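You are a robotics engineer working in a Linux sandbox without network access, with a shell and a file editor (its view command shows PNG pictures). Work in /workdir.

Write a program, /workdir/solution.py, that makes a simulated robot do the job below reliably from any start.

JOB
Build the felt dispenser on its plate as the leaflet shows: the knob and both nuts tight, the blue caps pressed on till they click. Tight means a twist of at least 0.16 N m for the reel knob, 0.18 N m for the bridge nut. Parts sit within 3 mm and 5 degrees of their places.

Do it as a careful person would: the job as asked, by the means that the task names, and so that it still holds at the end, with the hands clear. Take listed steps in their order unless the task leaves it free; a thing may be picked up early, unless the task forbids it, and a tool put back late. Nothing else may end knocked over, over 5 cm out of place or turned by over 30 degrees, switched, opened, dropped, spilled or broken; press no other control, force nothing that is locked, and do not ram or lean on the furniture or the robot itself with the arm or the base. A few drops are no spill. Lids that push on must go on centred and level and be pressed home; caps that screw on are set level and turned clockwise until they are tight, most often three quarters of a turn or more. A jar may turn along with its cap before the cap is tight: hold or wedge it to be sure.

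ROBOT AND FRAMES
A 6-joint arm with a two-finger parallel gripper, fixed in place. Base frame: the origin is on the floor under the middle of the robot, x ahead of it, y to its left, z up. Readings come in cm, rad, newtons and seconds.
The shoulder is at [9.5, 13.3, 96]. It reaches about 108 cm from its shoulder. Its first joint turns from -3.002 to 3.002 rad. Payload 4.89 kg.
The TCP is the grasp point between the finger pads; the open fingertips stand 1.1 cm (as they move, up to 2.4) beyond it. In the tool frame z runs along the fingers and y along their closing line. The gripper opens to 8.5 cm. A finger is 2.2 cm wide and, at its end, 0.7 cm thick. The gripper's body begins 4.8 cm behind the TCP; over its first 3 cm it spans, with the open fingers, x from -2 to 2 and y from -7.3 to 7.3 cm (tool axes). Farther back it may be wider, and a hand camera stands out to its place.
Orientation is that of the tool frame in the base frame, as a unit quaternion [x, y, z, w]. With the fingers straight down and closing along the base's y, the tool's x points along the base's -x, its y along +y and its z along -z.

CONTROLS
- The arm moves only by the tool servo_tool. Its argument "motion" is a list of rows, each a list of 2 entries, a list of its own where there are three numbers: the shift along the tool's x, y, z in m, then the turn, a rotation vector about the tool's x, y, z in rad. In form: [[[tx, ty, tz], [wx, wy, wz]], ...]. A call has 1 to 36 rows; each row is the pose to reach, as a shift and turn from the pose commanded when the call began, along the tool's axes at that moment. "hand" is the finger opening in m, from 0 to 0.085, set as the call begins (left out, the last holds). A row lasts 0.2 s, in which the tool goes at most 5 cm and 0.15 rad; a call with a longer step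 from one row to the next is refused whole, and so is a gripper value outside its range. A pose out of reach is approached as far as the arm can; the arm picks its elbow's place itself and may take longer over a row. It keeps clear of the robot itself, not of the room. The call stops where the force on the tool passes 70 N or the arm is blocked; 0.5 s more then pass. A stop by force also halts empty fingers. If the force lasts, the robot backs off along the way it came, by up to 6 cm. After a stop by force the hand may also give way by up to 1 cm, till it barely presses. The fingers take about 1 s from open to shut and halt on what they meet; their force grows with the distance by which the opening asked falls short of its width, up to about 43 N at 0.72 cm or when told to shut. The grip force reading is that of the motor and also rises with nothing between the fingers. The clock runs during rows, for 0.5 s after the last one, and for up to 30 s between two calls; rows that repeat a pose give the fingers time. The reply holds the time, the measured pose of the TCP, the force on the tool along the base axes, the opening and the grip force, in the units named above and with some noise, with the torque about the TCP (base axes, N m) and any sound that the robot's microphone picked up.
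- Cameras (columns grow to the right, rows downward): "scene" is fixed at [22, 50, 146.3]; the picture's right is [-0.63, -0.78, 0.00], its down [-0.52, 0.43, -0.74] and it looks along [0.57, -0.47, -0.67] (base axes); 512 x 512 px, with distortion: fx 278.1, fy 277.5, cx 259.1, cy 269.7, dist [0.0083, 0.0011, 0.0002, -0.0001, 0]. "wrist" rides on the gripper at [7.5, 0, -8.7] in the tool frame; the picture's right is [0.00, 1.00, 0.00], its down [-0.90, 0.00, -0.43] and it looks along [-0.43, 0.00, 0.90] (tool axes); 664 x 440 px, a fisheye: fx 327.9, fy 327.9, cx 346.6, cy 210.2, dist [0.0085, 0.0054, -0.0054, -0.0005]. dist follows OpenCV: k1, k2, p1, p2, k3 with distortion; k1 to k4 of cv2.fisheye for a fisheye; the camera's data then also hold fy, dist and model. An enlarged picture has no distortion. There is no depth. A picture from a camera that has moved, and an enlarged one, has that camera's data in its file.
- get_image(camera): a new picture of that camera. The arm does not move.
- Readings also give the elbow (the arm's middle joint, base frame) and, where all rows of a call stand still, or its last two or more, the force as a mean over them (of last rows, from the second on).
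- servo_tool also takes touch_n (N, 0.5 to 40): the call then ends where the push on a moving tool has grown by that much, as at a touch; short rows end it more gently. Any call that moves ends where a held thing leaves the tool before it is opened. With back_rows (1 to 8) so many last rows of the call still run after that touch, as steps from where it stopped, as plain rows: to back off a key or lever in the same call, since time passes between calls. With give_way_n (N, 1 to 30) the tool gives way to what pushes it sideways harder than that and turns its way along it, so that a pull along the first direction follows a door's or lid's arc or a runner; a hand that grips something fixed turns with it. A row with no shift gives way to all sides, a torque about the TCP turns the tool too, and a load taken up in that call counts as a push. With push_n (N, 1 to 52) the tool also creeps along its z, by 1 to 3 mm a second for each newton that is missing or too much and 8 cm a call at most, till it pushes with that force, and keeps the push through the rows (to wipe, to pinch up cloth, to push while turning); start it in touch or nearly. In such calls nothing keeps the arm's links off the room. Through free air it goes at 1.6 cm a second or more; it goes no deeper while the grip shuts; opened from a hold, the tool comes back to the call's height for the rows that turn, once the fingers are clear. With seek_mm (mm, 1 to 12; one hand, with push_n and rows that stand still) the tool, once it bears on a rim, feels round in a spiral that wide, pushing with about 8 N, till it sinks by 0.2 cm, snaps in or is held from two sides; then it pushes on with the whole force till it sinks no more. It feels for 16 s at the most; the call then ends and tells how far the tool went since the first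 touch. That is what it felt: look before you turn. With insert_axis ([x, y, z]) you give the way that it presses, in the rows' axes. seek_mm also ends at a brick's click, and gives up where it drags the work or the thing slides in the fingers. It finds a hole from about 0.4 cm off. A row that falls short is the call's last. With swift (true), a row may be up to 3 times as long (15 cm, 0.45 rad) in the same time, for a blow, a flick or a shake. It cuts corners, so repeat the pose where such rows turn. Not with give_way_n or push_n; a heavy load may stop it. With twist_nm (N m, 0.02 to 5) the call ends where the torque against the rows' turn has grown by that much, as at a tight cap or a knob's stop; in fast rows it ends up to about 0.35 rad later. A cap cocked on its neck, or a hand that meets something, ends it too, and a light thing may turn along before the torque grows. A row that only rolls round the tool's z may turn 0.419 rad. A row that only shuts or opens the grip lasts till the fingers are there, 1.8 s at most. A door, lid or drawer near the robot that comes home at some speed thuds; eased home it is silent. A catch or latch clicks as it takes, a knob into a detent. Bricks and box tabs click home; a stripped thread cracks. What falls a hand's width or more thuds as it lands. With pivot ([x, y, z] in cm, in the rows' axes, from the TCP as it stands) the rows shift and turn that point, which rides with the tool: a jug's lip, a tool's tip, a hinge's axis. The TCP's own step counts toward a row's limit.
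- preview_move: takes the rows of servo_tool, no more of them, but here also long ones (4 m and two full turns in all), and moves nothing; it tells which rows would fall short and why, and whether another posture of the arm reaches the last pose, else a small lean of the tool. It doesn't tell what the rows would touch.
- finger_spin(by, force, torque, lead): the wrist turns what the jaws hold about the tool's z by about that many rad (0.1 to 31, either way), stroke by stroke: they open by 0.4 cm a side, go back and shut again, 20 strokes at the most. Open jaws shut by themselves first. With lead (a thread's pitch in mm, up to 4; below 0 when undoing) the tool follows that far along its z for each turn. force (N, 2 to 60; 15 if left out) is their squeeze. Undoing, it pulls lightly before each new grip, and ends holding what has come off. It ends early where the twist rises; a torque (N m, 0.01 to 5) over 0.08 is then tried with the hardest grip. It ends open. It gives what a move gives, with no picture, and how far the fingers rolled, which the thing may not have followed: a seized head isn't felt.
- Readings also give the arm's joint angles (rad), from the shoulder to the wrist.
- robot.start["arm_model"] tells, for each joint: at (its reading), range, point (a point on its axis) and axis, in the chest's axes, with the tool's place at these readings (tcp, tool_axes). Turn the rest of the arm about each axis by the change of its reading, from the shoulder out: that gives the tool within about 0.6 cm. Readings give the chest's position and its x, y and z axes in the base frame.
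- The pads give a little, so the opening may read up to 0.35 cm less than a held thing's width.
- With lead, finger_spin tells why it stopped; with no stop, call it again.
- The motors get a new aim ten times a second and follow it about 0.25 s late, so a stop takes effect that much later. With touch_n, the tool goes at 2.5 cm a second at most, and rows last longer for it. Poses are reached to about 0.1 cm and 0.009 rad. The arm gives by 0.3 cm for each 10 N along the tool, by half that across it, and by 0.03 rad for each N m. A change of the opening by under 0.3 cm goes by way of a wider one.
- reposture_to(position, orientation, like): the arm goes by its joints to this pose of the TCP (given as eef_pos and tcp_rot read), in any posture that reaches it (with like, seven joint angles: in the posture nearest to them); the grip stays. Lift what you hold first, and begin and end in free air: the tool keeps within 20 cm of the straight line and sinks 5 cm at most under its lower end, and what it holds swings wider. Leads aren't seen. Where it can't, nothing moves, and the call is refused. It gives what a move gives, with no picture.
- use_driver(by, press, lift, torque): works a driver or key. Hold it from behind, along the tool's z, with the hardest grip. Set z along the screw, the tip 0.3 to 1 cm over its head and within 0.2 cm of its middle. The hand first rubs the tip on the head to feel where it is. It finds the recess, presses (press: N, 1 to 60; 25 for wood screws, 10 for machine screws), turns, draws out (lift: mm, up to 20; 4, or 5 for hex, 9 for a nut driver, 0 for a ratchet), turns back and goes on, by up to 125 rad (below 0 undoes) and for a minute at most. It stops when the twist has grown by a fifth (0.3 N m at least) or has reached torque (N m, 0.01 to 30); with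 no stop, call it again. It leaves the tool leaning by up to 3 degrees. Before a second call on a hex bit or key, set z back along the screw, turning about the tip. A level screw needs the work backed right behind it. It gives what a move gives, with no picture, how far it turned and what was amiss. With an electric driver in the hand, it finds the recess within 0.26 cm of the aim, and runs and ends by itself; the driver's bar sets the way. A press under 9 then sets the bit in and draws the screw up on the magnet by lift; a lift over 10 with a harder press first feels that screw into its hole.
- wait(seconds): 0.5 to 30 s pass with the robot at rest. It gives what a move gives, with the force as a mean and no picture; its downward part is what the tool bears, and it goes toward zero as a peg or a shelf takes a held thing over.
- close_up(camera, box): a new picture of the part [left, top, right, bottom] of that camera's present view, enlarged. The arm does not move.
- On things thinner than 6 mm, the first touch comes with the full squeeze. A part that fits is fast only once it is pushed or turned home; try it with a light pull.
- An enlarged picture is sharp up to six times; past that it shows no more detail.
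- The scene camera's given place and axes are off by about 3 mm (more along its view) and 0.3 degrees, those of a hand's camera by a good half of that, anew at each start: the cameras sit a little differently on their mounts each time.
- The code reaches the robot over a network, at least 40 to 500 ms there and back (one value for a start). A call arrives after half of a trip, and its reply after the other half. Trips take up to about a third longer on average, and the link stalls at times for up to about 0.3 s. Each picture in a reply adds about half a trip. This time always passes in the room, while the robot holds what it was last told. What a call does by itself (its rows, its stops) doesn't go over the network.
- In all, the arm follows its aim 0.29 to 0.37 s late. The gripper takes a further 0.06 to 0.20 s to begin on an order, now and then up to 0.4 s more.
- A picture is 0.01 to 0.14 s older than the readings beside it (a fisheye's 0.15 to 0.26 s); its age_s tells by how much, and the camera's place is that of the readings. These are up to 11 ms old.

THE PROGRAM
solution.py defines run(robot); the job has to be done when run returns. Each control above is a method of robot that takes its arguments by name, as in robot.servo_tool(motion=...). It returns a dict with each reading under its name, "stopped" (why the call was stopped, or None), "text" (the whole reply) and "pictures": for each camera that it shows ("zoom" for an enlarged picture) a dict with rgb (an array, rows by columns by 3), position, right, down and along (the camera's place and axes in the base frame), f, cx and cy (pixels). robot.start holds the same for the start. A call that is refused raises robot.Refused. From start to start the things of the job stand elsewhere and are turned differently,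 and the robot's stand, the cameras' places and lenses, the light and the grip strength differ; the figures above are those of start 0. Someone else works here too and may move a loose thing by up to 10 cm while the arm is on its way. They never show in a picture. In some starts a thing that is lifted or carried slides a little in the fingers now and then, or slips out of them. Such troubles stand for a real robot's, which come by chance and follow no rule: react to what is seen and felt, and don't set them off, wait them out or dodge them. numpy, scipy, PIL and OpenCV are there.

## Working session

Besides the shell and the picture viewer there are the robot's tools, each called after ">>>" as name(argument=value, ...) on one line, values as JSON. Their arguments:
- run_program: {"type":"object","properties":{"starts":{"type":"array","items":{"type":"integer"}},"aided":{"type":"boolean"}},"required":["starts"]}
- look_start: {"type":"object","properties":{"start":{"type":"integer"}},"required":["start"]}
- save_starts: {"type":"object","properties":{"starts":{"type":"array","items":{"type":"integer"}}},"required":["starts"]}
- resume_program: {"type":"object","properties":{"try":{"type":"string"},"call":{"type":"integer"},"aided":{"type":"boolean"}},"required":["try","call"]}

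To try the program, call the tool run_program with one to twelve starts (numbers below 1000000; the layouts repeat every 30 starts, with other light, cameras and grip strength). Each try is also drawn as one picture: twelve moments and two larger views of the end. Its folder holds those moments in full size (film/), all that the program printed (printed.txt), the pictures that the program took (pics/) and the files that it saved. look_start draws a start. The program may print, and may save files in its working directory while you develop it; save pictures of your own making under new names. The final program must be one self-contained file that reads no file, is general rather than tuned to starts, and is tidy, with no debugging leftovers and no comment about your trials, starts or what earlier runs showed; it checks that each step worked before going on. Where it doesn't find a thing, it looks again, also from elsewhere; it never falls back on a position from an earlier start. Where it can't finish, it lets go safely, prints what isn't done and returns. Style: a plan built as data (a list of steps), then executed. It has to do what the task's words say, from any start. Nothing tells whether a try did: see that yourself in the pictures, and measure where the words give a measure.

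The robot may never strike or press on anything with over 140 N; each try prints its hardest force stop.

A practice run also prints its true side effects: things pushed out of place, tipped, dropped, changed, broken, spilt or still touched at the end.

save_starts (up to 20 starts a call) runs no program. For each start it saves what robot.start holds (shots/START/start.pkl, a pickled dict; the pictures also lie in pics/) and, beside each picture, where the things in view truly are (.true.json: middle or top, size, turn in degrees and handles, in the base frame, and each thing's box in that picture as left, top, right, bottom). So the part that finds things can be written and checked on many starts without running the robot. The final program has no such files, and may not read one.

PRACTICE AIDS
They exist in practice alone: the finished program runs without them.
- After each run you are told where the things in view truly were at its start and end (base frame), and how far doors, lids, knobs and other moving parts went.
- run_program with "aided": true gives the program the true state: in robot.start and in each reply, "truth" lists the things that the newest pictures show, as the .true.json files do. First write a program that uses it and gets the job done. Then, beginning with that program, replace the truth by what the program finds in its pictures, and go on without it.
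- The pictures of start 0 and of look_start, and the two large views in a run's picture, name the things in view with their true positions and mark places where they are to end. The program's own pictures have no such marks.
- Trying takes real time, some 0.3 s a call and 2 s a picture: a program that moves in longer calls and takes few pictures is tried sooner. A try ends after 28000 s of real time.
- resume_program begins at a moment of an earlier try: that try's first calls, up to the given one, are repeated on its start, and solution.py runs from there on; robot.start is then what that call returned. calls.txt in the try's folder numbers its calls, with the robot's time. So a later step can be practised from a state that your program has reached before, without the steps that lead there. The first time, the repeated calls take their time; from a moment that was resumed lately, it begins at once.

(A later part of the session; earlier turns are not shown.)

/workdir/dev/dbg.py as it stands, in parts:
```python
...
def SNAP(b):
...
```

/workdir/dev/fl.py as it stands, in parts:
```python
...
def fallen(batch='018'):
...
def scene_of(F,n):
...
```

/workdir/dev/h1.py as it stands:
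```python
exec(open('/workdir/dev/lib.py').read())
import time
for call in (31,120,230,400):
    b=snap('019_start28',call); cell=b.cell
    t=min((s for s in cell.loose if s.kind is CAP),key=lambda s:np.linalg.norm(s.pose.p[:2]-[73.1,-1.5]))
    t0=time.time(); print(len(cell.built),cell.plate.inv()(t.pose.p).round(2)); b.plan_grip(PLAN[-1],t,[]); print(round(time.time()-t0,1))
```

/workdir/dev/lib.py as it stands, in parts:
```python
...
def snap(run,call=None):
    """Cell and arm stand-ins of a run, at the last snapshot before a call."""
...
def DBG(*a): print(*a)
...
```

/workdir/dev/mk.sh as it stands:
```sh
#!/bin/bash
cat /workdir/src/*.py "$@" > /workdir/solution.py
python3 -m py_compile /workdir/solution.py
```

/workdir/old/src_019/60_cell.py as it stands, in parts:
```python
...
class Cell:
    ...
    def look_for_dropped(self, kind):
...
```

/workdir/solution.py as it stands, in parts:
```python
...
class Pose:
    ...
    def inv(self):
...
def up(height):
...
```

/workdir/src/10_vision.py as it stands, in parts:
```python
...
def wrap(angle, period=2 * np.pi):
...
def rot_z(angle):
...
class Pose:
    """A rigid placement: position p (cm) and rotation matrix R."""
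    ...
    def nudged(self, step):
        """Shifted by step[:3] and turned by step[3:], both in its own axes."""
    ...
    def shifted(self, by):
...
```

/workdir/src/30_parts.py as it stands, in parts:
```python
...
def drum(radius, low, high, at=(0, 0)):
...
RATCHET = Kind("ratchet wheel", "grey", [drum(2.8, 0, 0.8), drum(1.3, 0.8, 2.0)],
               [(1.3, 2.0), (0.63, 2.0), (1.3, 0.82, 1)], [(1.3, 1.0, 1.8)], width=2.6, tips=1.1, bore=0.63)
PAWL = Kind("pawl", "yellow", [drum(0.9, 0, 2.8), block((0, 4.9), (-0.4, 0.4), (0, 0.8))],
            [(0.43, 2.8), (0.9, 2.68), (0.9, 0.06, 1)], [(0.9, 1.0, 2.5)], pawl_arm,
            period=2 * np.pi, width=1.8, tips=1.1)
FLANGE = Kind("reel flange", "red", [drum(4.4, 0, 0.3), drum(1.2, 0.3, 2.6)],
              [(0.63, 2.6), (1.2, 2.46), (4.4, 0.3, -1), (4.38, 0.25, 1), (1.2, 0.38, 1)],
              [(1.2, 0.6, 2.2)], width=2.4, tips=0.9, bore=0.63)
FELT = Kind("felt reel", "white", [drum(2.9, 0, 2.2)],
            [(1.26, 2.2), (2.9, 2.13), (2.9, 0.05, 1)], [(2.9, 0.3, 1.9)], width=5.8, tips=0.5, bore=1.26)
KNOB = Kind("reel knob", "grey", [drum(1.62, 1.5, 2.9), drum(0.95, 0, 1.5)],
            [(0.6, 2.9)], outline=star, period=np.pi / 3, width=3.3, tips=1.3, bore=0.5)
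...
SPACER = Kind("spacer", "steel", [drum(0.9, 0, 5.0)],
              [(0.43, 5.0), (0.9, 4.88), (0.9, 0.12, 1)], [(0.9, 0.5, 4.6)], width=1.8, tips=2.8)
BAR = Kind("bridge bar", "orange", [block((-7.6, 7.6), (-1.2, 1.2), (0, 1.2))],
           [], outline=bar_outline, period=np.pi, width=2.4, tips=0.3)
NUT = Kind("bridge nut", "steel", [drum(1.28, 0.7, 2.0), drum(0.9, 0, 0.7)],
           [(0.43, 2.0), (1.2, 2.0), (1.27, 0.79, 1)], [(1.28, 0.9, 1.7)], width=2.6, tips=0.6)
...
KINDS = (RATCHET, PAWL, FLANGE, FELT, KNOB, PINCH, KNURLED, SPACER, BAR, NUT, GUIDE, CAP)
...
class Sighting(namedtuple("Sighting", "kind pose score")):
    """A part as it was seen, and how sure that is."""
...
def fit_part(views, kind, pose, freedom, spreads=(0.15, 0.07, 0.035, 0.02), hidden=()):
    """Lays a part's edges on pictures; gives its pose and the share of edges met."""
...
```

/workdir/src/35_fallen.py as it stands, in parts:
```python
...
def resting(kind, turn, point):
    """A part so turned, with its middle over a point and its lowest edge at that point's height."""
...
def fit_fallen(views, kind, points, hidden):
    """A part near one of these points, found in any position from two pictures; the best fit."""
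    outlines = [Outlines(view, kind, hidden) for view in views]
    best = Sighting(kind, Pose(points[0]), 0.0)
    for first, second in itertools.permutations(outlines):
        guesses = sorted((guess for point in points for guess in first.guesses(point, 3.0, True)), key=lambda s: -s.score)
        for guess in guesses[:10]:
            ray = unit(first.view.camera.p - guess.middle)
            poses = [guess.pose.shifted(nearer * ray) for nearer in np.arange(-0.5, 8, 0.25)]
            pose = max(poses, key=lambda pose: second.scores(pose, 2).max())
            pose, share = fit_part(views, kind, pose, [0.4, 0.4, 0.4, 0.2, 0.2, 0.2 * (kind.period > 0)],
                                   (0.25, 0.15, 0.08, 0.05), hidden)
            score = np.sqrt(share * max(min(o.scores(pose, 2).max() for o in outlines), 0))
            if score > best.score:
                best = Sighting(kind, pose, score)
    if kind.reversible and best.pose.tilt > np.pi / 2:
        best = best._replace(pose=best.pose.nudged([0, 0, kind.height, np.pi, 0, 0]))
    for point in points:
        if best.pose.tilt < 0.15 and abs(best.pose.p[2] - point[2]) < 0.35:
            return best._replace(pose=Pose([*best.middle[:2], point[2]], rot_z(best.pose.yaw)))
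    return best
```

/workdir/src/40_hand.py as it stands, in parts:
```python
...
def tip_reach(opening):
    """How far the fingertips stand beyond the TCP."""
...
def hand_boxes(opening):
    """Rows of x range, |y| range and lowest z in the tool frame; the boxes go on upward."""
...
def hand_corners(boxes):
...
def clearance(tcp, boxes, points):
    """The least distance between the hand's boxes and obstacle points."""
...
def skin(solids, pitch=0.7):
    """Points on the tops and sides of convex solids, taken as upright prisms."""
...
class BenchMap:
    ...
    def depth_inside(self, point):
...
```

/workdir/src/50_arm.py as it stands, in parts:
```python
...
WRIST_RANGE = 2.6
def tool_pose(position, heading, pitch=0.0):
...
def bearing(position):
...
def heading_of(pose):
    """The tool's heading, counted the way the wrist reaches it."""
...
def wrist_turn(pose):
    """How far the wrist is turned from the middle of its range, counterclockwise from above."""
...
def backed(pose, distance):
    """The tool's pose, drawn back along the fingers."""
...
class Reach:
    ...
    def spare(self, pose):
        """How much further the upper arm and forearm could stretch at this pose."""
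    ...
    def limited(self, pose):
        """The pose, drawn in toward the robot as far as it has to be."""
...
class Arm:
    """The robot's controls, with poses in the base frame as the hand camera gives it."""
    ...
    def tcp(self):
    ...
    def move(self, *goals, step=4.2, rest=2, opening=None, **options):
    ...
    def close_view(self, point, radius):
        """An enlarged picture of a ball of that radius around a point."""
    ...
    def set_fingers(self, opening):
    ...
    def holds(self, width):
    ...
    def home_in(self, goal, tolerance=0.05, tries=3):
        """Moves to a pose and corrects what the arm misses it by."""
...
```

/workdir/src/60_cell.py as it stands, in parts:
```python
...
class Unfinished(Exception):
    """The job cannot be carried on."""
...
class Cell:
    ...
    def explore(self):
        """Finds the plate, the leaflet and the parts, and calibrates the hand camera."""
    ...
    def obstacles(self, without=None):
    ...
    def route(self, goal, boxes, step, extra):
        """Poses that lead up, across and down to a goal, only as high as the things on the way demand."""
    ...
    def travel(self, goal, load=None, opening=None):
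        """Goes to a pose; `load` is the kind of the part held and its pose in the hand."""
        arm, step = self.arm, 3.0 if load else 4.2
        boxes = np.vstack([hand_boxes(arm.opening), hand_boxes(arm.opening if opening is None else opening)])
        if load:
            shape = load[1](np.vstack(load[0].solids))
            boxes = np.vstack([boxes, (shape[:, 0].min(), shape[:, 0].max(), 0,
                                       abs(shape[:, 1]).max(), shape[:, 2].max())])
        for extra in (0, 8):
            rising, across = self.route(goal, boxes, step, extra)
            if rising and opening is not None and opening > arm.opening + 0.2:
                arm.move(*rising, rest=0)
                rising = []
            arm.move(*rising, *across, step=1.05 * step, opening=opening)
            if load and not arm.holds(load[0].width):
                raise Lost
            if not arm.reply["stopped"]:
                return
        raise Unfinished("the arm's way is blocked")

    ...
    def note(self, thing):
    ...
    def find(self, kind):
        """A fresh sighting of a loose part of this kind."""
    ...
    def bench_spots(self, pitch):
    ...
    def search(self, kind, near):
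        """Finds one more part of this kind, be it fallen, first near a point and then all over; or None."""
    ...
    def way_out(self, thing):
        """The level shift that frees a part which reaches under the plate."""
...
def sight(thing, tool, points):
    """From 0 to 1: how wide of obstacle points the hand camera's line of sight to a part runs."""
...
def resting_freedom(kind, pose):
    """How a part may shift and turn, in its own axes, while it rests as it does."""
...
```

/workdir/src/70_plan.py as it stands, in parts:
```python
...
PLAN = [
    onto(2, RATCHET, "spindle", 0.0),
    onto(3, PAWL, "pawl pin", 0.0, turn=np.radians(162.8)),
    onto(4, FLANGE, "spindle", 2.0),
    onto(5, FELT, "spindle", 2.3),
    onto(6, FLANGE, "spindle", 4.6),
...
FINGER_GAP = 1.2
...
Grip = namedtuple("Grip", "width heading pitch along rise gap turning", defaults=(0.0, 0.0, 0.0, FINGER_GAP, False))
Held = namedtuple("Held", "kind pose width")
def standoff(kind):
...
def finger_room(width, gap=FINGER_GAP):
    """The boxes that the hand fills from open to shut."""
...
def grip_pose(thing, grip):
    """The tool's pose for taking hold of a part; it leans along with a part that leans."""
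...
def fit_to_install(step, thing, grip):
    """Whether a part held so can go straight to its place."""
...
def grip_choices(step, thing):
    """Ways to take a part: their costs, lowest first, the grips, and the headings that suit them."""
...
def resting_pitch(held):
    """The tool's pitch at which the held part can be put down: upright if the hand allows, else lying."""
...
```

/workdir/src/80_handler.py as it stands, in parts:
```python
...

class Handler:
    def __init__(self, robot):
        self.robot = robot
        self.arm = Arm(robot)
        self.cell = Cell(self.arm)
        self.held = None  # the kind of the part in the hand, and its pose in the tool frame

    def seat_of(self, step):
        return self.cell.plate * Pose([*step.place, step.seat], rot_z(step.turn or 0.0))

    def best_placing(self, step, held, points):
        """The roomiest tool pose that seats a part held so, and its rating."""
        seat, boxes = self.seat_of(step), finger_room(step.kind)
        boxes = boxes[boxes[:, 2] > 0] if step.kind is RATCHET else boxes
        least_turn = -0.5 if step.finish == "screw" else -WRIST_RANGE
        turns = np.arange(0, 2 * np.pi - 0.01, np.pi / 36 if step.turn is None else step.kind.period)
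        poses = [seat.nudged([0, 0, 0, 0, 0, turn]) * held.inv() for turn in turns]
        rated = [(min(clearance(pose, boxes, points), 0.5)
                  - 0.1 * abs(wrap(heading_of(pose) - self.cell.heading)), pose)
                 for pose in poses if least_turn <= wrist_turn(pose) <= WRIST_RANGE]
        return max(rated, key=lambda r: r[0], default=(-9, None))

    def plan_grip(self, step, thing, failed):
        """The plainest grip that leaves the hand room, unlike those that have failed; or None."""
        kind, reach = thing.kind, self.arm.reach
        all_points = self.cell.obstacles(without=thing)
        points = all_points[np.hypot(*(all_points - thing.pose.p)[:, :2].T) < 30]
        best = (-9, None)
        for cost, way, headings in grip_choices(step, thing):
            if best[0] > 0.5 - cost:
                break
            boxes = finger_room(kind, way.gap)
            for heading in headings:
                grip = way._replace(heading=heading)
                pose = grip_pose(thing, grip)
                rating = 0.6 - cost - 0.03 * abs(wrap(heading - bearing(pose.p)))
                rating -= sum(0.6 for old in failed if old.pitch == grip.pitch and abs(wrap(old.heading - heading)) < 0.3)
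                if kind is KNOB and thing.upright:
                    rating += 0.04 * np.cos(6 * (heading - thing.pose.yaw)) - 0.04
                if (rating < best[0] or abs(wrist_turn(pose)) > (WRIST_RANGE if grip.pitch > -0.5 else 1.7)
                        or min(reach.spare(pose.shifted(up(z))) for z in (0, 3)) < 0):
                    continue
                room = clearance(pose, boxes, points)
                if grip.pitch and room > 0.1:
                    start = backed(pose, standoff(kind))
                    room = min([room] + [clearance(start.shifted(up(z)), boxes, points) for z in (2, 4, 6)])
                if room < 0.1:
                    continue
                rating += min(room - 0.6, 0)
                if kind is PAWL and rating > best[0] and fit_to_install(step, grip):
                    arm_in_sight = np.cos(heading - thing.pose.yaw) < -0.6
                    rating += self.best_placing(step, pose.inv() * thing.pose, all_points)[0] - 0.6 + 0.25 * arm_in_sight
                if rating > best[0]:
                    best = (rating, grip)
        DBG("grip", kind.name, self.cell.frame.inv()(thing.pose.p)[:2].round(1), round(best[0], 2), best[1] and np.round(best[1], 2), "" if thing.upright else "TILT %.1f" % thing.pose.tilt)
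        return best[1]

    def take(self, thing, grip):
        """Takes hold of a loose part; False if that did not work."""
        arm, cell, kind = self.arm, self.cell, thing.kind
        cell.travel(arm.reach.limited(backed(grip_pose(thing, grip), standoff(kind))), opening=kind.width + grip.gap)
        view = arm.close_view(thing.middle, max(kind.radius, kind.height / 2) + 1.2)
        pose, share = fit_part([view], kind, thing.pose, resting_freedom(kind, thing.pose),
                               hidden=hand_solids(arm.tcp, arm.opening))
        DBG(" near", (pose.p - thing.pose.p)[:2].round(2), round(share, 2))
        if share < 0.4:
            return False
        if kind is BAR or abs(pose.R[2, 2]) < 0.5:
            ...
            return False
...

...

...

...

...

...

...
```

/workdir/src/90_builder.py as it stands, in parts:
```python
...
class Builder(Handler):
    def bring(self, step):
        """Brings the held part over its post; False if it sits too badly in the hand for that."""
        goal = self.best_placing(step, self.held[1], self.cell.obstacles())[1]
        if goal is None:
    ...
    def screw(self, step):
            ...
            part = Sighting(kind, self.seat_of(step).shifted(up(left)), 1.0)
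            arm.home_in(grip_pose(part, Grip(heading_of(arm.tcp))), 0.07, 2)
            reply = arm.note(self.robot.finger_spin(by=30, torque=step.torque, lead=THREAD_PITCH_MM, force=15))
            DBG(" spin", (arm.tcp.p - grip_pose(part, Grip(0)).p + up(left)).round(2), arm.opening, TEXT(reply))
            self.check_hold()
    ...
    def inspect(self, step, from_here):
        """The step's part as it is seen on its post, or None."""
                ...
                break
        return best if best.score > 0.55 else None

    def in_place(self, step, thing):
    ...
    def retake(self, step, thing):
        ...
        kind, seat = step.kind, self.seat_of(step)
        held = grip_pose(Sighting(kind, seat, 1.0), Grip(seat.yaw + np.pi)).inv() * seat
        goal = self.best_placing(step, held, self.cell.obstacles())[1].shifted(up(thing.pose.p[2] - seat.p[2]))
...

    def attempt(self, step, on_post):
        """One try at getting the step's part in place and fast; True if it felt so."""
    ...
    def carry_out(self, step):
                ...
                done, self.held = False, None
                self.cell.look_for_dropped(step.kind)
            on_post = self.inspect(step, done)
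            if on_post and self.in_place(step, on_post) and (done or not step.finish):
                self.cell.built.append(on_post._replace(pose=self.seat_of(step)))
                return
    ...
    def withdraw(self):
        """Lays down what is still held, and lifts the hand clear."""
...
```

```bash
cd /workdir && python3 - <<'E'
def sub(p,a,b,n=1):
    s=open(p).read(); assert s.count(a)>=1,(p,a); open(p,'w').write(s.replace(a,b) if n==0 else s.replace(a,b,n))
p='src/80_handler.py'; s=open(p).read()
a=s.index('class Handler:')
s=s[:a]+'''class Handler:
    def __init__(self, robot):
        self.robot = robot
        self.arm = Arm(robot)
        self.cell = Cell(self.arm)
        self.held = None

    def seat_of(self, step):
        return self.cell.plate * Pose([*step.place, step.seat], rot_z(step.turn or 0.0))

    def best_placing(self, step, in_hand, points):
        """The roomiest tool pose that seats a part with this pose in the hand, and its rating."""
        seat, boxes = self.seat_of(step), finger_room(step.kind.width)
        boxes = boxes[boxes[:, 2] > 0] if step.kind is RATCHET else boxes
        least_turn = -0.5 if step.finish == "screw" else -WRIST_RANGE
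        turns = np.arange(0, 2 * np.pi - 0.01, np.pi / 36 if step.turn is None else step.kind.period)
        poses = [seat.nudged([0, 0, 0, 0, 0, turn]) * in_hand.inv() for turn in turns]
        rated = [(min(clearance(pose, boxes, points), 0.5)
                  - 0.1 * abs(wrap(heading_of(pose) - self.cell.heading)), pose)
                 for pose in poses if least_turn <= wrist_turn(pose) <= WRIST_RANGE]
        return max(rated, key=lambda r: r[0], default=(-9, None))

    def room_for(self, thing, grip, points):
        """How clear of other things the hand stays in a grip; 0 if the arm cannot take it up."""
        pose, boxes = grip_pose(thing, grip), finger_room(grip.width, grip.gap)
        if (abs(wrist_turn(pose)) > (WRIST_RANGE if grip.pitch > -0.5 else 1.7)
                or min(self.arm.reach.spare(pose.shifted(up(z))) for z in (0, 3)) < 0
                or pose(hand_corners(boxes))[:, 2].min() < self.cell.level + 0.12):
            return 0.0
        room = clearance(pose, boxes, points)
        if room > 0.1 and (grip.pitch or not thing.standing):
            start = backed(pose, standoff(thing.kind))
            room = min([room] + [clearance(start.shifted(up(z)), boxes, points) for z in (2, 4, 6)])
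        return room

    def plan_grip(self, step, thing, failed):
        """The plainest grip that leaves the hand room, unlike those that have failed; or None."""
        all_points = self.cell.obstacles(without=thing)
        points = all_points[np.hypot(*(all_points - thing.middle)[:, :2].T) < 35]
        best = (-9, None)
        for cost, way, headings in grip_choices(step, thing):
            if best[0] > 0.5 - cost:
                break
            for heading in headings:
                grip = way._replace(heading=heading)
                rating = 0.6 - cost - 0.03 * abs(wrap(heading - bearing(thing.middle)))
                rating -= 0.6 * sum(old.pitch == grip.pitch and abs(wrap(old.heading - heading)) < 0.3 for old in failed)
                if thing.kind is KNOB and thing.standing:
                    rating += 0.04 * np.cos(6 * (heading - thing.pose.yaw)) - 0.04
                room = self.room_for(thing, grip, points) if rating > best[0] else 0.0
                rating += min(room - 0.6, 0)
                if room > 0.1 and rating > best[0] and thing.kind is PAWL and fit_to_install(step, thing, grip):
                    arm_in_sight = np.cos(heading - thing.pose.yaw) < -0.6
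                    in_hand = grip_pose(thing, grip).inv() * thing.pose
                    rating += self.best_placing(step, in_hand, all_points)[0] - 0.6 + 0.25 * arm_in_sight
                if room > 0.1 and rating > best[0]:
                    best = (rating, grip)
        DBG("grip", thing.kind.name, self.cell.plate.inv()(thing.middle)[:2].round(1), round(best[0], 2), best[1] and np.round(best[1], 2), "" if thing.standing else "TILT %.1f" % thing.pose.tilt)
        return best[1]

    def take(self, thing, grip):
        """Takes hold of a loose part and draws it out; False if that did not work."""
        arm, cell, kind, goal = self.arm, self.cell, thing.kind, grip_pose(thing, grip)
        cell.travel(arm.reach.limited(backed(goal, standoff(kind))), opening=grip.width + grip.gap)
        seen = thing
        if sight(thing, arm.tcp, cell.obstacles(without=thing)) > 0.5:
            view = arm.close_view(thing.middle, max(kind.radius, kind.height / 2) + 1.2)
            seen = Sighting(kind, *fit_part([view], kind, thing.pose, resting_freedom(kind, thing.pose)))
            DBG(" near", (seen.middle - thing.middle)[:2].round(2), round(seen.score, 2))
            if seen.score < (0.4 if thing.standing else 0.3):
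                return False
        goal = seen.pose * thing.pose.inv() * goal
        if not self.close_on(seen, goal, grip):
            return False
        cell.loose = [other for other in cell.loose if other is not thing]
        out = cell.way_out(seen)
        if out.any():
            goal = goal.shifted(out + up(0.1))
            arm.move(goal, step=0.5, rest=0, touch_n=15)
        if grip.pitch or not thing.standing:
            arm.move(backed(goal, standoff(kind)), step=2.0, rest=0)
        self.check_hold()
        return True

    def close_on(self, thing, goal, grip):
        """Feels its way down to a grip and shuts the fingers; backs off if they meet something else."""
        arm, kind = self.arm, thing.kind
        if not arm.move(backed(goal, standoff(kind) - 2.5), goal, step=0.5, rest=1, touch_n=10)["stopped"]:
            arm.home_in(goal, 0.08, 2)
            arm.set_fingers(0)
            middle = arm.tcp.inv()(thing.middle)
            DBG(" closed", arm.opening, arm.reply["gripper_force"], middle.round(2), arm.force)
            if abs(arm.opening - grip.width) < 0.3:
                self.held = Held(kind, (arm.tcp.inv() * thing.pose).shifted([0, -middle[1], 0]), grip.width)
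                return True
            arm.set_fingers(max(grip.width + grip.gap, arm.opening + 0.4))
        DBG(" missed", (arm.tcp.p - goal.p).round(2))
        arm.move(backed(goal, standoff(kind)))
        return False

    def check_hold(self):
        if not self.arm.holds(self.held.width):
            raise Lost

    def look_at_held(self):
        """Measures how the part sits in the hand; False if it cannot be made out."""
        arm, (kind, in_hand, width) = self.arm, self.held
        view = arm.close_view((arm.tcp * in_hand)(up(kind.height / 2)), min(kind.radius, 4.5) + 1.2)
        freedom = [0.3, 0.3, 0.3, 0.05, 0.05, 0.3 * (kind.period > 0)]
        pose, share = fit_part([view], kind, arm.tcp * in_hand, freedom)
        if share < 0.8:
            pads = Pose(up(tip_reach(width) - 0.6))
            for x, z, turn in itertools.product((0, -0.4, 0.4), (0, -0.5, 0.5), (0, -0.12, 0.12)):
                start = arm.tcp * pads.nudged([x, 0, z, 0, turn, 0]) * pads.inv() * in_hand
                other, met = fit_part([view], kind, start, freedom)
                if met > share + 0.03:
                    pose, share = other, met
        seen = arm.tcp.inv() * pose
        DBG("   held", (seen.p - in_hand.p).round(2), np.degrees(Rotation.from_matrix(seen.R @ in_hand.R.T).as_rotvec()).round(1), round(share, 2), arm.opening)
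        if share < 0.55:
            return False
        self.held = self.held._replace(pose=seen)
        return True

    def let_go(self):
        arm, held = self.arm, self.held
        self.held = None
        arm.set_fingers(held.width + FINGER_GAP)
        arm.move(arm.tcp.shifted(up(standoff(held.kind))))

    def set_aside(self):
        """Puts the held part on a free spot of the bench, as near to upright as the grip allows."""
        arm, cell, held = self.arm, self.cell, self.held
        points, spots = cell.obstacles(), cell.bench_spots(2.0)
        room = np.minimum(cKDTree(points[:, :2]).query(spots[:, :2])[0],
                          [cell.bench.depth_inside(spot) - 4 for spot in spots])
        away = np.hypot(*(spots - arm.reach.base)[:, :2].T)
        rating = np.minimum(room - held.kind.radius, 5) - 0.05 * np.linalg.norm(spots - arm.tcp.p, axis=1)
        for spot in spots[np.argsort(-rating + 99 * ((away < 42) | (away > 84)))]:
            tool = tool_pose([0, 0, 0], bearing(spot), resting_pitch(held))
            part = Sighting(held.kind, resting(held.kind, tool.R @ held.pose.R, spot), 2.0)
            goal = part.pose * held.pose.inv()
            if arm.reach.spare(goal.shifted(up(4))) > 0 and clearance(goal, finger_room(held.width), points) > 1.0:
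                break
        else:
            raise Unfinished(f"there is no room to put the {held.kind.name} down")
        DBG(" aside", cell.plate.inv()(spot).round(1), round(resting_pitch(held), 2), "tilt %.2f" % part.pose.tilt)
        cell.travel(goal.shifted(up(1.5)), held)
        arm.move(goal.shifted(up(-1.0)), step=0.3, rest=0, touch_n=4)
        DBG(" laid", (arm.tcp.p - goal.p).round(2))
        self.let_go()
        cell.note(part)

    def fetch(self, step):
        """Ends with the step's part upright in the hand."""
        failed = []
        for _ in range(12):
            thing = self.cell.find(step.kind)
            grip = self.plan_grip(step, thing, failed)
            if grip is None:
                break
            if not self.take(thing, grip):
                failed.append(grip)
            elif fit_to_install(step, thing, grip):
                return
            else:
                self.set_aside()
                failed = []
        raise Unfinished(f"the {step.kind.name} could not be picked up")
'''
open(p,'w').write(s)

sub('src/60_cell.py','''`load` is the kind of the part held and its pose in the hand."""''','''`load` is what the hand holds."""''')
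sub('src/60_cell.py','load[1](np.vstack(load[0].solids))','load.pose(np.vstack(load.kind.solids))')
sub('src/60_cell.py','arm.holds(load[0].width)','arm.holds(load.width)')
p='src/90_builder.py'
sub(p,'self.held[1]','self.held.pose',0)
sub(p,'Grip(heading_of(arm.tcp))','Grip(kind.width, heading_of(arm.tcp))')
sub(p,'Grip(0))','Grip(kind.width, 0))')
s=open(p).read()
a=s.index('        held = grip_pose(Sighting(kind, seat, 1.0)'); b=s.index('    def attempt(')
s=s[:a]+'''        grip = Grip(kind.width, seat.yaw + np.pi)
        in_hand = grip_pose(Sighting(kind, seat, 1.0), grip).inv() * seat
        goal = self.best_placing(step, in_hand, self.cell.obstacles())[1].shifted(up(thing.pose.p[2] - seat.p[2]))
        self.cell.built.append(thing)
        self.cell.travel(backed(goal, standoff(kind)), opening=grip.width + grip.gap)
        self.cell.built.pop()
        return self.close_on(thing, goal, grip)

'''+s[b:]
s=s.replace('''                self.cell.look_for_dropped(step.kind)
            on_post = self.inspect(step, done)
            if on_post and self.in_place(step, on_post) and (done or not step.finish):
''','''            last_place = self.arm.tcp.p
            on_post = self.inspect(step, done)
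            if not on_post:
                self.cell.search(step.kind, last_place)
            elif self.in_place(step, on_post) and (done or not step.finish):
''')
s=s.replace("return best if best.score > 0.55 else None","return best if best.score > (0.45 if self.in_place(step, best) else 0.55) else None")
open(p,'w').write(s)
E
cat > dev/f4.py <<'E'
exec(open('/workdir/dev/fl.py').read())
import time,sys,os
F=fallen()
if not os.path.exists('/tmp/fits.pkl'):
    R=[]
    for n in range(len(F)):
        f,c,b,V,hidden=scene_of(F,n); cell=b.cell
        s=fit_fallen(V[2:],f['kind'],[np.r_[c[:2],z] for z in (cell.level,cell.level+3)],hidden)
        R.append((s.pose.p,s.pose.R,s.score))
    pickle.dump(R,open('/tmp/fits.pkl','wb'))
R=pickle.load(open('/tmp/fits.pkl','rb'))
for n in [int(a) for a in sys.argv[1:]] or range(len(F)):
    f=F[n]; c=np.array(f['t']['centre']); b=snap(f['run'],f['calls'][0]); cell=b.cell
    s=Sighting(f['kind'],Pose(*R[n][:2]),R[n][2])
    if s.score<.42 or np.linalg.norm(s.middle-c)>2.2: continue
    cell.loose=[l for l in cell.loose if l.kind is not s.kind or np.linalg.norm(l.middle-c)>3]
    step=[p for p in PLAN if p.kind is s.kind][0]
    t0=time.time(); print(n,'z%.1f'%(s.middle[2]-cell.level),len(cell.built),end=' '); b.plan_grip(step,s,[])
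    if time.time()-t0>3: print('    %.0fs'%(time.time()-t0))
E
rm -f /tmp/fits.pkl; python3 dev/f4.py; python3 dev/h1.py
```

```text
0 z4.0 0 grip ratchet wheel [-8.5  0. ] 0.21 [2.6  0.   0.48 0.   0.   1.2  0.  ] 
1 z4.4 0 grip pawl [-12.4   6.8] 0.52 [1.8  0.87 0.   0.   0.   1.2  0.  ] 
2 z2.4 0 grip reel flange [-30.6   3.7] 0.6 [2.4  0.35 0.   0.   0.   1.2  0.  ] TILT 0.3
3 z1.1 0 grip felt reel [-20.3   8.3] 0.5 [5.8 1.4 0.  0.  0.  1.2 0. ] 
4 z1.4 0 grip reel knob [-3.3 23.8] 0.14 [2.9  6.09 0.   0.   0.   1.2  0.  ] TILT 1.6
5 z1.5 0 grip pinch roller [26.2 -6.3] 0.6 [3.   5.76 0.   0.   0.   1.2  0.  ] 
6 z4.4 0 grip knurled roller [7.9 0.5] -9 None TILT 1.6
7 z0.9 0 grip spacer [ 7.4 13. ] -0.46 [ 5.   -1.2  -0.36  0.    0.    1.2   0.  ] TILT 1.6
8 z3.8 0 grip spacer [ 8.1 -7.7] -0.72 [5.   1.14 0.6  0.   0.   0.7  0.  ] TILT 1.5
10 z1.5 0 grip guide roller [22.3 -4.2] -0.31 [ 3.    1.02  0.36 -0.5   0.    1.2   0.  ] TILT 1.6
11 z6.9 0 grip guide roller [11.8 -2. ] 0.58 [3.   0.35 0.   0.   0.   1.2  0.  ] 
12 z9.5 0 grip axle cap [-0.5  5. ] 0.32 [1.8 6.2 0.  0.  0.  1.2 0. ] 
13 z0.9 0 grip axle cap [24.5 -8.3] 0.51 [1.8  5.69 0.6  0.   0.   1.2  1.  ] TILT 1.6
14 z0.7 0 grip ratchet wheel [-24.8   0. ] 0.6 [2.6  0.09 0.   0.   0.   1.2  0.  ] TILT 0.3
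15 z1.4 0 grip reel knob [-35.   -6.9] -9 None TILT 3.1
16 z4.3 1 grip knurled roller [ 9.7 -0. ] -9 None TILT 1.6
17 z0.8 1 grip spacer [17.7  9.2] -9 None TILT 1.6
18 z1.9 1 grip bridge bar [-25.    6.4] 0.59 [2.4  0.54 0.   0.   0.   1.2  0.  ] TILT 0.3
20 z4.5 1 grip guide roller [-0.8  8.3] 0.59 [3.   0.17 0.   0.   0.   1.2  0.  ] 
21 z3.8 2 grip axle cap [8.  4.8] 0.17 [1.8  1.69 0.6  0.   0.   1.2  1.  ] TILT 1.6
22 z1.0 0 grip ratchet wheel [-24.1  -5.6] 0.6 [2.6  0.52 0.   0.   0.   1.2  0.  ] 
23 z0.9 0 grip pawl [-17.8  -2.9] 0.05 [ 1.8  -1.12  0.    0.    0.    1.2   0.  ] TILT 1.6
24 z2.7 0 grip felt reel [-24.5   6.3] 0.6 [5.8  0.44 0.   0.   0.   1.2  0.  ] TILT 0.6
25 z4.3 0 grip reel flange [-8.5  0. ] 0.35 [2.4  6.11 0.   0.   0.7  1.2  0.  ] 
27 z1.6 0 grip knurled roller [10.5 22.6] 0.14 [ 3.   -0.15  0.6   0.    0.    1.2   1.  ] TILT 1.6
28 z0.7 0 grip spacer [23.8  2.9] -9 None TILT 1.6
29 z0.9 0 grip spacer [16.6 -3.8] -9 None TILT 1.6
30 z2.9 0 grip bridge bar [19.8  9.5] 0.57 [2.4 0.7 0.  0.  0.  1.2 0. ] TILT 0.3
31 z4.0 0 grip bridge nut [12.1  3.2] 0.58 [2.6 0.7 0.  0.  0.  1.2 0. ] 
32 z6.5 0 grip guide roller [-0.5  5. ] 0.59 [3.   6.02 0.   0.   0.   1.2  0.  ] 
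33 z4.0 0 grip axle cap [ 2.6 -1.1] -0.36 [ 1.7  -1.1   0.48  0.    0.    1.2   0.  ] TILT 1.5
34 z3.9 1 grip pawl [-3.5 -6.5] 0.25 [1.8  5.62 0.6  0.   0.   1.2  1.  ] TILT 1.6
35 z2.7 1 grip reel flange [-18.7   4.6] 0.6 [2.4  0.35 0.   0.   0.   1.2  0.  ] TILT 0.4
37 z1.4 1 grip reel knob [-31.1  15.8] 0.1 [3.3  5.17 0.   0.   0.   1.2  0.  ] TILT 1.6
38 z1.5 1 grip pinch roller [36.  -1.3] 0.6 [3.   5.85 0.   0.   0.   1.2  0.  ] 
39 z4.5 1 grip knurled roller [3.8 5.4] 0.15 [ 3.    4.71  0.12 -0.5   0.    1.2   0.  ] 
41 z2.4 1 grip spacer [16.  -4.9] -0.2 [ 1.8   1.48  0.6  -0.5   0.8   1.2   0.  ] TILT 0.6
42 z10.6 1 grip bridge bar [ 5.7 -0.1] 0.6 [2.4  6.25 0.   0.   0.   1.2  0.  ] TILT 0.2
43 z13.1 1 grip bridge nut [5.2 6.2] 0.4 [2.6 0.  0.  0.  0.  1.2 0. ] TILT 0.2
44 z4.0 1 grip bridge nut [11.2 -6. ] 0.48 [2.6  0.61 0.   0.   0.   1.2  0.  ] 
45 z3.6 1 grip guide roller [8.4 0.7] -9 None TILT 1.5
46 z3.9 2 grip axle cap [10.4  4.7] -0.43 [1.7  2.12 0.6  0.   0.   1.2  0.  ] TILT 1.6
50 z3.0 2 grip reel flange [-17.6  -2.4] 0.59 [2.4  0.87 0.   0.   0.   1.2  0.  ] TILT 0.4
52 z4.5 2 grip knurled roller [7.  4.4] -0.62 [ 3.    1.33  0.36 -0.5   0.    1.2   0.  ] TILT 1.6
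53 z0.9 2 grip spacer [ 9.7 11.6] -0.49 [ 5.    0.61 -0.36  0.    0.    0.7   0.  ] TILT 1.6
55 z0.6 2 grip bridge bar [32.1 -2.8] 0.49 [2.4  0.28 0.   0.   0.   1.2  0.  ] 
57 z4.5 2 grip guide roller [2.7 0. ] 0.38 [3.   1.57 0.   0.5  0.   1.2  0.  ] 
58 z1.6 2 grip guide roller [21.6 -6.9] 0.58 [3.   0.37 0.6  0.   0.   1.2  1.  ] TILT 1.6
59 z3.8 2 grip axle cap [13.7 -1.2] 0.3 [1.8  5.06 0.   0.   0.   1.2  0.  ] 
60 z4.0 0 grip ratchet wheel [-14.   -3.4] 0.59 [2.6 0.  0.  0.  0.  1.2 0. ] 
61 z2.3 1 grip felt reel [-19.9  -0.9] 0.39 [ 5.8   4.54  0.   -0.5   0.    1.2   0.  ] TILT 0.5
62 z2.6 1 grip reel flange [-19.1   4.1] 0.59 [2.4  0.09 0.   0.   0.   1.2  0.  ] TILT 0.3
63 z1.3 1 grip reel knob [ 1.1 11.7] 0.14 [2.9 6.  0.  0.  0.  1.2 0. ] TILT 1.2
64 z1.4 1 grip pinch roller [18.6  4.9] 0.14 [ 3.   -0.55  0.    0.    0.    1.2   0.  ] TILT 1.6
65 z6.4 1 grip knurled roller [5.5 1.6] 0.6 [3.  0.  0.  0.  0.  1.2 0. ] 
66 z0.9 1 grip spacer [ 5.8 18.5] -0.07 [ 1.8   0.06 -0.12  0.    0.    1.2   0.  ] TILT 1.6
67 z0.9 1 grip spacer [ 10.  -12.3] -0.35 [5.   5.51 0.36 0.   0.   1.2  0.  ] TILT 1.6
68 z3.6 1 grip bridge bar [10.3  1.7] -0.06 [2.4  5.79 0.   5.5  0.   1.2  0.  ] 
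69 z10.9 1 grip bridge nut [5.5 6.2] 0.6 [2.6 0.  0.  0.  0.  1.2 0. ] 
70 z4.5 2 grip guide roller [10.4 -6.2] 0.58 [3.   5.59 0.   0.   0.   1.2  0.  ] 
71 z5.0 2 grip axle cap [13.   5.9] 0.58 [1.8  5.59 0.   0.   0.   1.2  0.  ] 
0 [ 6.52  9.17 -3.  ]
grip axle cap [6.5 9.2] -0.26 [ 1.8   0.   -0.24  0.5   0.    1.2   0.  ] 
2.4
5 [ 6.52  9.17 -3.  ]
grip axle cap [6.5 9.2] -0.26 [ 1.8   0.   -0.24  0.5   0.    1.2   0.  ] 
2.5
12 [ 6.47  9.13 -3.  ]
grip axle cap [6.5 9.1] -0.3 [ 1.8   0.   -0.24  0.5   0.    1.2   0.  ] 
2.9
16 [ 6.47  9.13 -3.  ]
grip axle cap [6.5 9.1] -0.3 [ 1.8   0.   -0.24  0.5   0.    1.2   0.  ] 
3.2
```

```bash
cd /workdir && python3 - <<'E'
p='src/35_fallen.py'; s=open(p).read()
a=s.index("    for point in points:\n        if best.pose.tilt < 0.15")
s=s[:a]+'''    for point in points:
        turn = rot_z(best.pose.yaw) if best.pose.tilt < 0.15 else best.pose.R
        settled = best._replace(pose=resting(kind, turn, np.r_[best.middle[:2], point[2]]))
        if abs(settled.middle[2] - best.middle[2]) < 0.45:
            return settled
    return best
'''
open(p,'w').write(s)
E
rm -f /tmp/fits.pkl; python3 dev/f4.py | grep -v "TILT 0\|\] $" 
```

```text
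4 z1.6 0 grip reel knob [-3.3 23.8] 0.14 [2.9  6.09 0.   0.   0.   1.2  0.  ] TILT 1.6
6 z4.5 0 grip knurled roller [7.9 0.5] -9 None TILT 1.6
7 z0.9 0 grip spacer [ 7.4 13. ] -0.46 [ 5.   -1.2  -0.36  0.    0.    1.2   0.  ] TILT 1.6
8 z4.0 0 grip spacer [ 8.1 -7.7] -0.59 [5.   1.14 0.6  0.   0.   0.7  0.  ] TILT 1.5
10 z1.6 0 grip guide roller [22.3 -4.2] -0.32 [ 3.    1.02  0.36 -0.5   0.    1.2   0.  ] TILT 1.6
13 z0.9 0 grip axle cap [24.5 -8.3] 0.51 [1.8  5.69 0.6  0.   0.   1.2  1.  ] TILT 1.6
15 z1.5 0 grip reel knob [-35.   -6.9] 0.6 [ 3.3   0.26 -0.97  0.    0.    1.2   1.  ] TILT 3.1
16 z4.5 1 grip knurled roller [ 9.7 -0. ] -0.48 [ 3.    5.05  0.   -0.5   0.    1.2   0.  ] TILT 1.6
17 z0.9 1 grip spacer [17.7  9.2] -0.15 [ 5.    4.51  0.   -0.5   0.    1.2   0.  ] TILT 1.6
21 z3.9 2 grip axle cap [8.  4.8] 0.23 [1.8  1.69 0.6  0.   0.   1.2  1.  ] TILT 1.6
23 z1.0 0 grip pawl [-17.8  -2.9] 0.05 [ 1.8  -1.12  0.    0.    0.    1.2   0.  ] TILT 1.6
27 z1.5 0 grip knurled roller [10.5 22.6] 0.14 [ 3.   -0.15  0.6   0.    0.    1.2   1.  ] TILT 1.6
28 z0.9 0 grip spacer [23.8  2.9] 0.55 [1.8  1.58 0.6  0.   0.   1.2  1.  ] TILT 1.6
29 z0.9 0 grip spacer [16.6 -3.8] -9 None TILT 1.6
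33 z3.9 0 grip axle cap [ 2.6 -1.1] -0.42 [ 1.7  -1.1   0.48  0.    0.    1.2   0.  ] TILT 1.5
34 z3.9 1 grip pawl [-3.5 -6.5] 0.25 [1.8  5.62 0.6  0.   0.   1.2  1.  ] TILT 1.6
37 z1.6 1 grip reel knob [-31.1  15.8] 0.55 [3.3  5.17 0.6  0.   0.   1.2  1.  ] TILT 1.6
45 z3.6 1 grip guide roller [8.4 0.7] -9 None TILT 1.5
46 z3.9 2 grip axle cap [10.4  4.7] -0.45 [1.7  2.12 0.6  0.   0.   1.2  0.  ] TILT 1.6
52 z4.5 2 grip knurled roller [7.  4.4] -0.61 [ 3.    1.33  0.36 -0.5   0.    1.2   0.  ] TILT 1.6
53 z0.9 2 grip spacer [ 9.7 11.6] -0.47 [ 5.    0.61 -0.48  0.5   0.    1.2   0.  ] TILT 1.6
58 z1.6 2 grip guide roller [21.6 -6.9] 0.58 [3.   0.37 0.6  0.   0.   1.2  1.  ] TILT 1.6
63 z1.5 1 grip reel knob [ 1.1 11.7] 0.14 [2.9 6.  0.  0.  0.  1.2 0. ] TILT 1.2
64 z1.5 1 grip pinch roller [18.6  4.9] 0.14 [ 3.   -0.55  0.    0.    0.    1.2   0.  ] TILT 1.6
66 z0.9 1 grip spacer [ 5.8 18.5] -0.07 [ 1.8   0.06 -0.12  0.    0.    1.2   0.  ] TILT 1.6
67 z0.9 1 grip spacer [ 10.  -12.3] -0.35 [5.   5.51 0.36 0.   0.   1.2  0.  ] TILT 1.6
```

```bash
cd /workdir && grep -B4 -A3 "LOST" runs/01[0-7]_*/dbg.txt | cut -c1-230 | head -70
```

```text
runs/014_start11/dbg.txt-[269 1071s] grip axle cap [24.4  5.9] 0.6 [5.86 0.   0.   0.   1.2 ]
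runs/014_start11/dbg.txt-[271 1073s]  near [0.01 0.01] 0.96
runs/014_start11/dbg.txt-[273 1078s]  closed 1.76 24.9 [ 0.03 -0.    2.83] [ 0.1 -0.9 -0.1]
runs/014_start11/dbg.txt-[274 1081s]       ~ {} stopped in row 12: the held thing left the tool; the commanded pose is now the measured one | heard: thud, thud
runs/014_start11/dbg.txt:[274 1081s]  LOST at [-0.5  5.1 16.4] 0.0 stopped in row 12: the held thing left the tool; the commanded pose is now the measured one | heard: thud, thud
runs/014_start11/dbg.txt-[279 1088s] grip axle cap [39.6 -1.4] 0.6 [5.6 0.  0.  0.  1.2]
runs/014_start11/dbg.txt-[281 1091s]  near [0.01 0.03] 0.95
runs/014_start11/dbg.txt-[284 1096s]  closed 1.8 25.2 [ 0.04 -0.05  2.93] [ 0.2 -0.7  0.6]
--
runs/014_start8/dbg.txt-[241 1120s] grip guide roller [40.3 -5.7] 0.6 [5.46 0.   0.   0.   1.2 ]
runs/014_start8/dbg.txt-[243 1123s]  near [ 0.01 -0.03] 0.85
runs/014_start8/dbg.txt-[245 1129s]  closed 3.01 21.8 [-0.01 -0.02  3.37] [-0.5  1.1  0.4]
runs/014_start8/dbg.txt-[246 1132s]       ~ {} stopped in row 13: the held thing left the tool; the commanded pose is now the measured one | heard: thud
runs/014_start8/dbg.txt:[246 1132s]  LOST at [14.2  1.2 17.3] 0.02 stopped in row 13: the held thing left the tool; the commanded pose is now the measured one | heard: thud
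runs/014_start8/dbg.txt-[251 1140s] grip guide roller [27.6 -3.6] 0.6 [5.64 0.   0.   0.   1.2 ]
runs/014_start8/dbg.txt-[253 1143s]  near [-0.01  0.  ] 0.89
runs/014_start8/dbg.txt-[255 1149s]  closed 3.06 21.6 [-0.02 -0.03  3.4 ] [-0.1  1.1  0.1]
--
runs/016_start4/dbg.txt-[101 564s]    held [-0.09  0.05  0.07] [-3.5 -1.  -0.1] 0.91 2.58
runs/016_start4/dbg.txt-[104 568s] T touch [0.03 0.05] [ 0.01 -0.04  0.72] [-0.9 -0.2 -0.1] (array([ 0.07, -0.1 ,  0.73]), 0, 15)
runs/016_start4/dbg.txt-[105 587s] T  spin [ 0.03 -0.03  0.68] 3.97  | fingers rolled: 4.503 | strokes: 3 (array([ 0.07, -0.1 ,  0.63]), 0, 117)
runs/016_start4/dbg.txt-[106 609s] T  undo [ 0.12 -0.01  1.03] 0.0 the grip shut on nothing | fingers rolled: -2.566 | strokes: 2 (array([ 0.07, -0.1 ,  0.73]), 0, -103)
runs/016_start4/dbg.txt:[109 614s]  LOST at [ 5.   6.3 15.7] 0.0 
runs/016_start4/dbg.txt-[109 614s] Traceback (most recent call last):
runs/016_start4/dbg.txt-  File "solution.py", line 1466, in run
runs/016_start4/dbg.txt-    try: _run(_Spy(robot))
--
runs/017_start15/dbg.txt-[90 180s] grip felt reel [-42.3   2.6] 0.6 [0.52 0.   0.   0.   1.2 ] 
runs/017_start15/dbg.txt-[92 183s]  near [0.01 0.01] 0.97
runs/017_start15/dbg.txt-[95 191s]  closed 5.69 43.6 [0.08 0.   2.45] [ 0.1 -0.3  0.3]
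runs/017_start15/dbg.txt-[96 194s]       ~ {} stopped in row 11: the held thing left the tool; the commanded pose is now the measured one
runs/017_start15/dbg.txt:[96 194s]  LOST at [-26.2   1.5   8.3] 0.0 stopped in row 11: the held thing left the tool; the commanded pose is now the measured one
runs/017_start15/dbg.txt-[101 202s]  check [-0.01  0.03 -0.1 ] 0.0 0.21
runs/017_start15/dbg.txt-[103 206s]  check [-0.01  0.03 -0.1 ] 0.0 0.21
runs/017_start15/dbg.txt-[105 212s]  check [-0.01  0.03 -0.1 ] 0.0 0.21
```

```bash
cd /workdir && cat > dev/e3.py <<'E'

def _trial(robot):
    b=Builder(robot); arm,cell=b.arm,b.cell; cell.explore()
    rng=np.random.default_rng(int(robot.start['eef_pos'][0]*1000)+7)
    def scene(kind): return [t for t in robot.get_image(camera='scene').get('truth',[]) if t['name']==kind.name]
    state={'drop':False,'t':None}
    bring=b.bring
    def dropping(step):
        if not state['drop']:
            if state['skip']: b.set_aside(); raise Unfinished('OK (not installed)')
            return bring(step)
        state['drop']=False; kind=step.kind
        others=[np.array(t['centre']) for t in scene(kind) if np.linalg.norm(np.array(t['centre'])-arm.tcp.p)>4.5]
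        goal=b.best_placing(step,b.held.pose,cell.obstacles())[1].shifted(up(step.entry-step.seat+1))
        shape=b.held.pose(np.vstack(kind.solids))
        boxes=np.vstack([hand_boxes(arm.opening),(shape[:,0].min(),shape[:,0].max(),0,abs(shape[:,1]).max(),shape[:,2].max())])
        r,a=cell.route(goal,boxes,3.0,0); way=r+a
        k=int(rng.integers(max(len(r),2),max(len(way)-3,len(r)+2)))
        arm.move(*way[:k],step=3.15,rest=0)
        arm.move(*way[k:k+3],step=3.15,opening=kind.width+0.8); arm.set_fingers(0)
        robot.wait(seconds=2)
        ts=[t for t in scene(kind) if all(np.linalg.norm(np.array(t['centre'])-o)>0.7 for o in others)]
        state['t']=ts[0] if ts else None
        DBG('DROP',kind.name,*((cell.plate.inv()(np.array(ts[0]['centre'])).round(1),'tilt',ts[0].get('tilt')) if ts else ('unlisted',)))
        if ts and ts[0]['centre'][2]<60: b.held=None; raise Unfinished('floor')
        raise Lost
    b.bring=dropping
    for i,step in enumerate(PLAN):
        SNAP(b); kind=step.kind
        state['drop']=rng.random()<(0.35 if kind in(RATCHET,FLANGE,FELT) else 0.7); state['t']=None; dropped=state['drop']
        state['skip']=not all(any(np.allclose(s.pose.p,b.seat_of(o).p) for s in cell.built) for o in PLAN[:i] if o.place==step.place or (kind in(BAR,NUT) and o.kind in(SPACER,BAR)))
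        if step.finish=='screw': state['skip']=True
        if state['skip'] and not dropped: continue
        try:
            b.carry_out(step)
            if dropped: DBG('RESULT OK')
        except (Unfinished,robot.Refused) as e:
            DBG('RESULT',kind.name,e)
            if b.held: b.withdraw()
            if 'OK' not in str(e) and 'floor' not in str(e):
                for t in scene(kind):
                    c=np.array(t['centre']); DBG('  truth',cell.plate.inv()(c).round(1),t.get('tilt'))
                    if c[2]>60 and (t.get('tilt',0)>10 or c[2]>77): cell.fixed=np.vstack([cell.fixed,skin([Pose(c)(drum(min(kind.radius,4),-1,1.2))])])
_run=_trial
Cell.wanted=lambda self: KINDS
E
dev/mk.sh dev/dbg.py dev/e3.py
```

```text
(no output)
```

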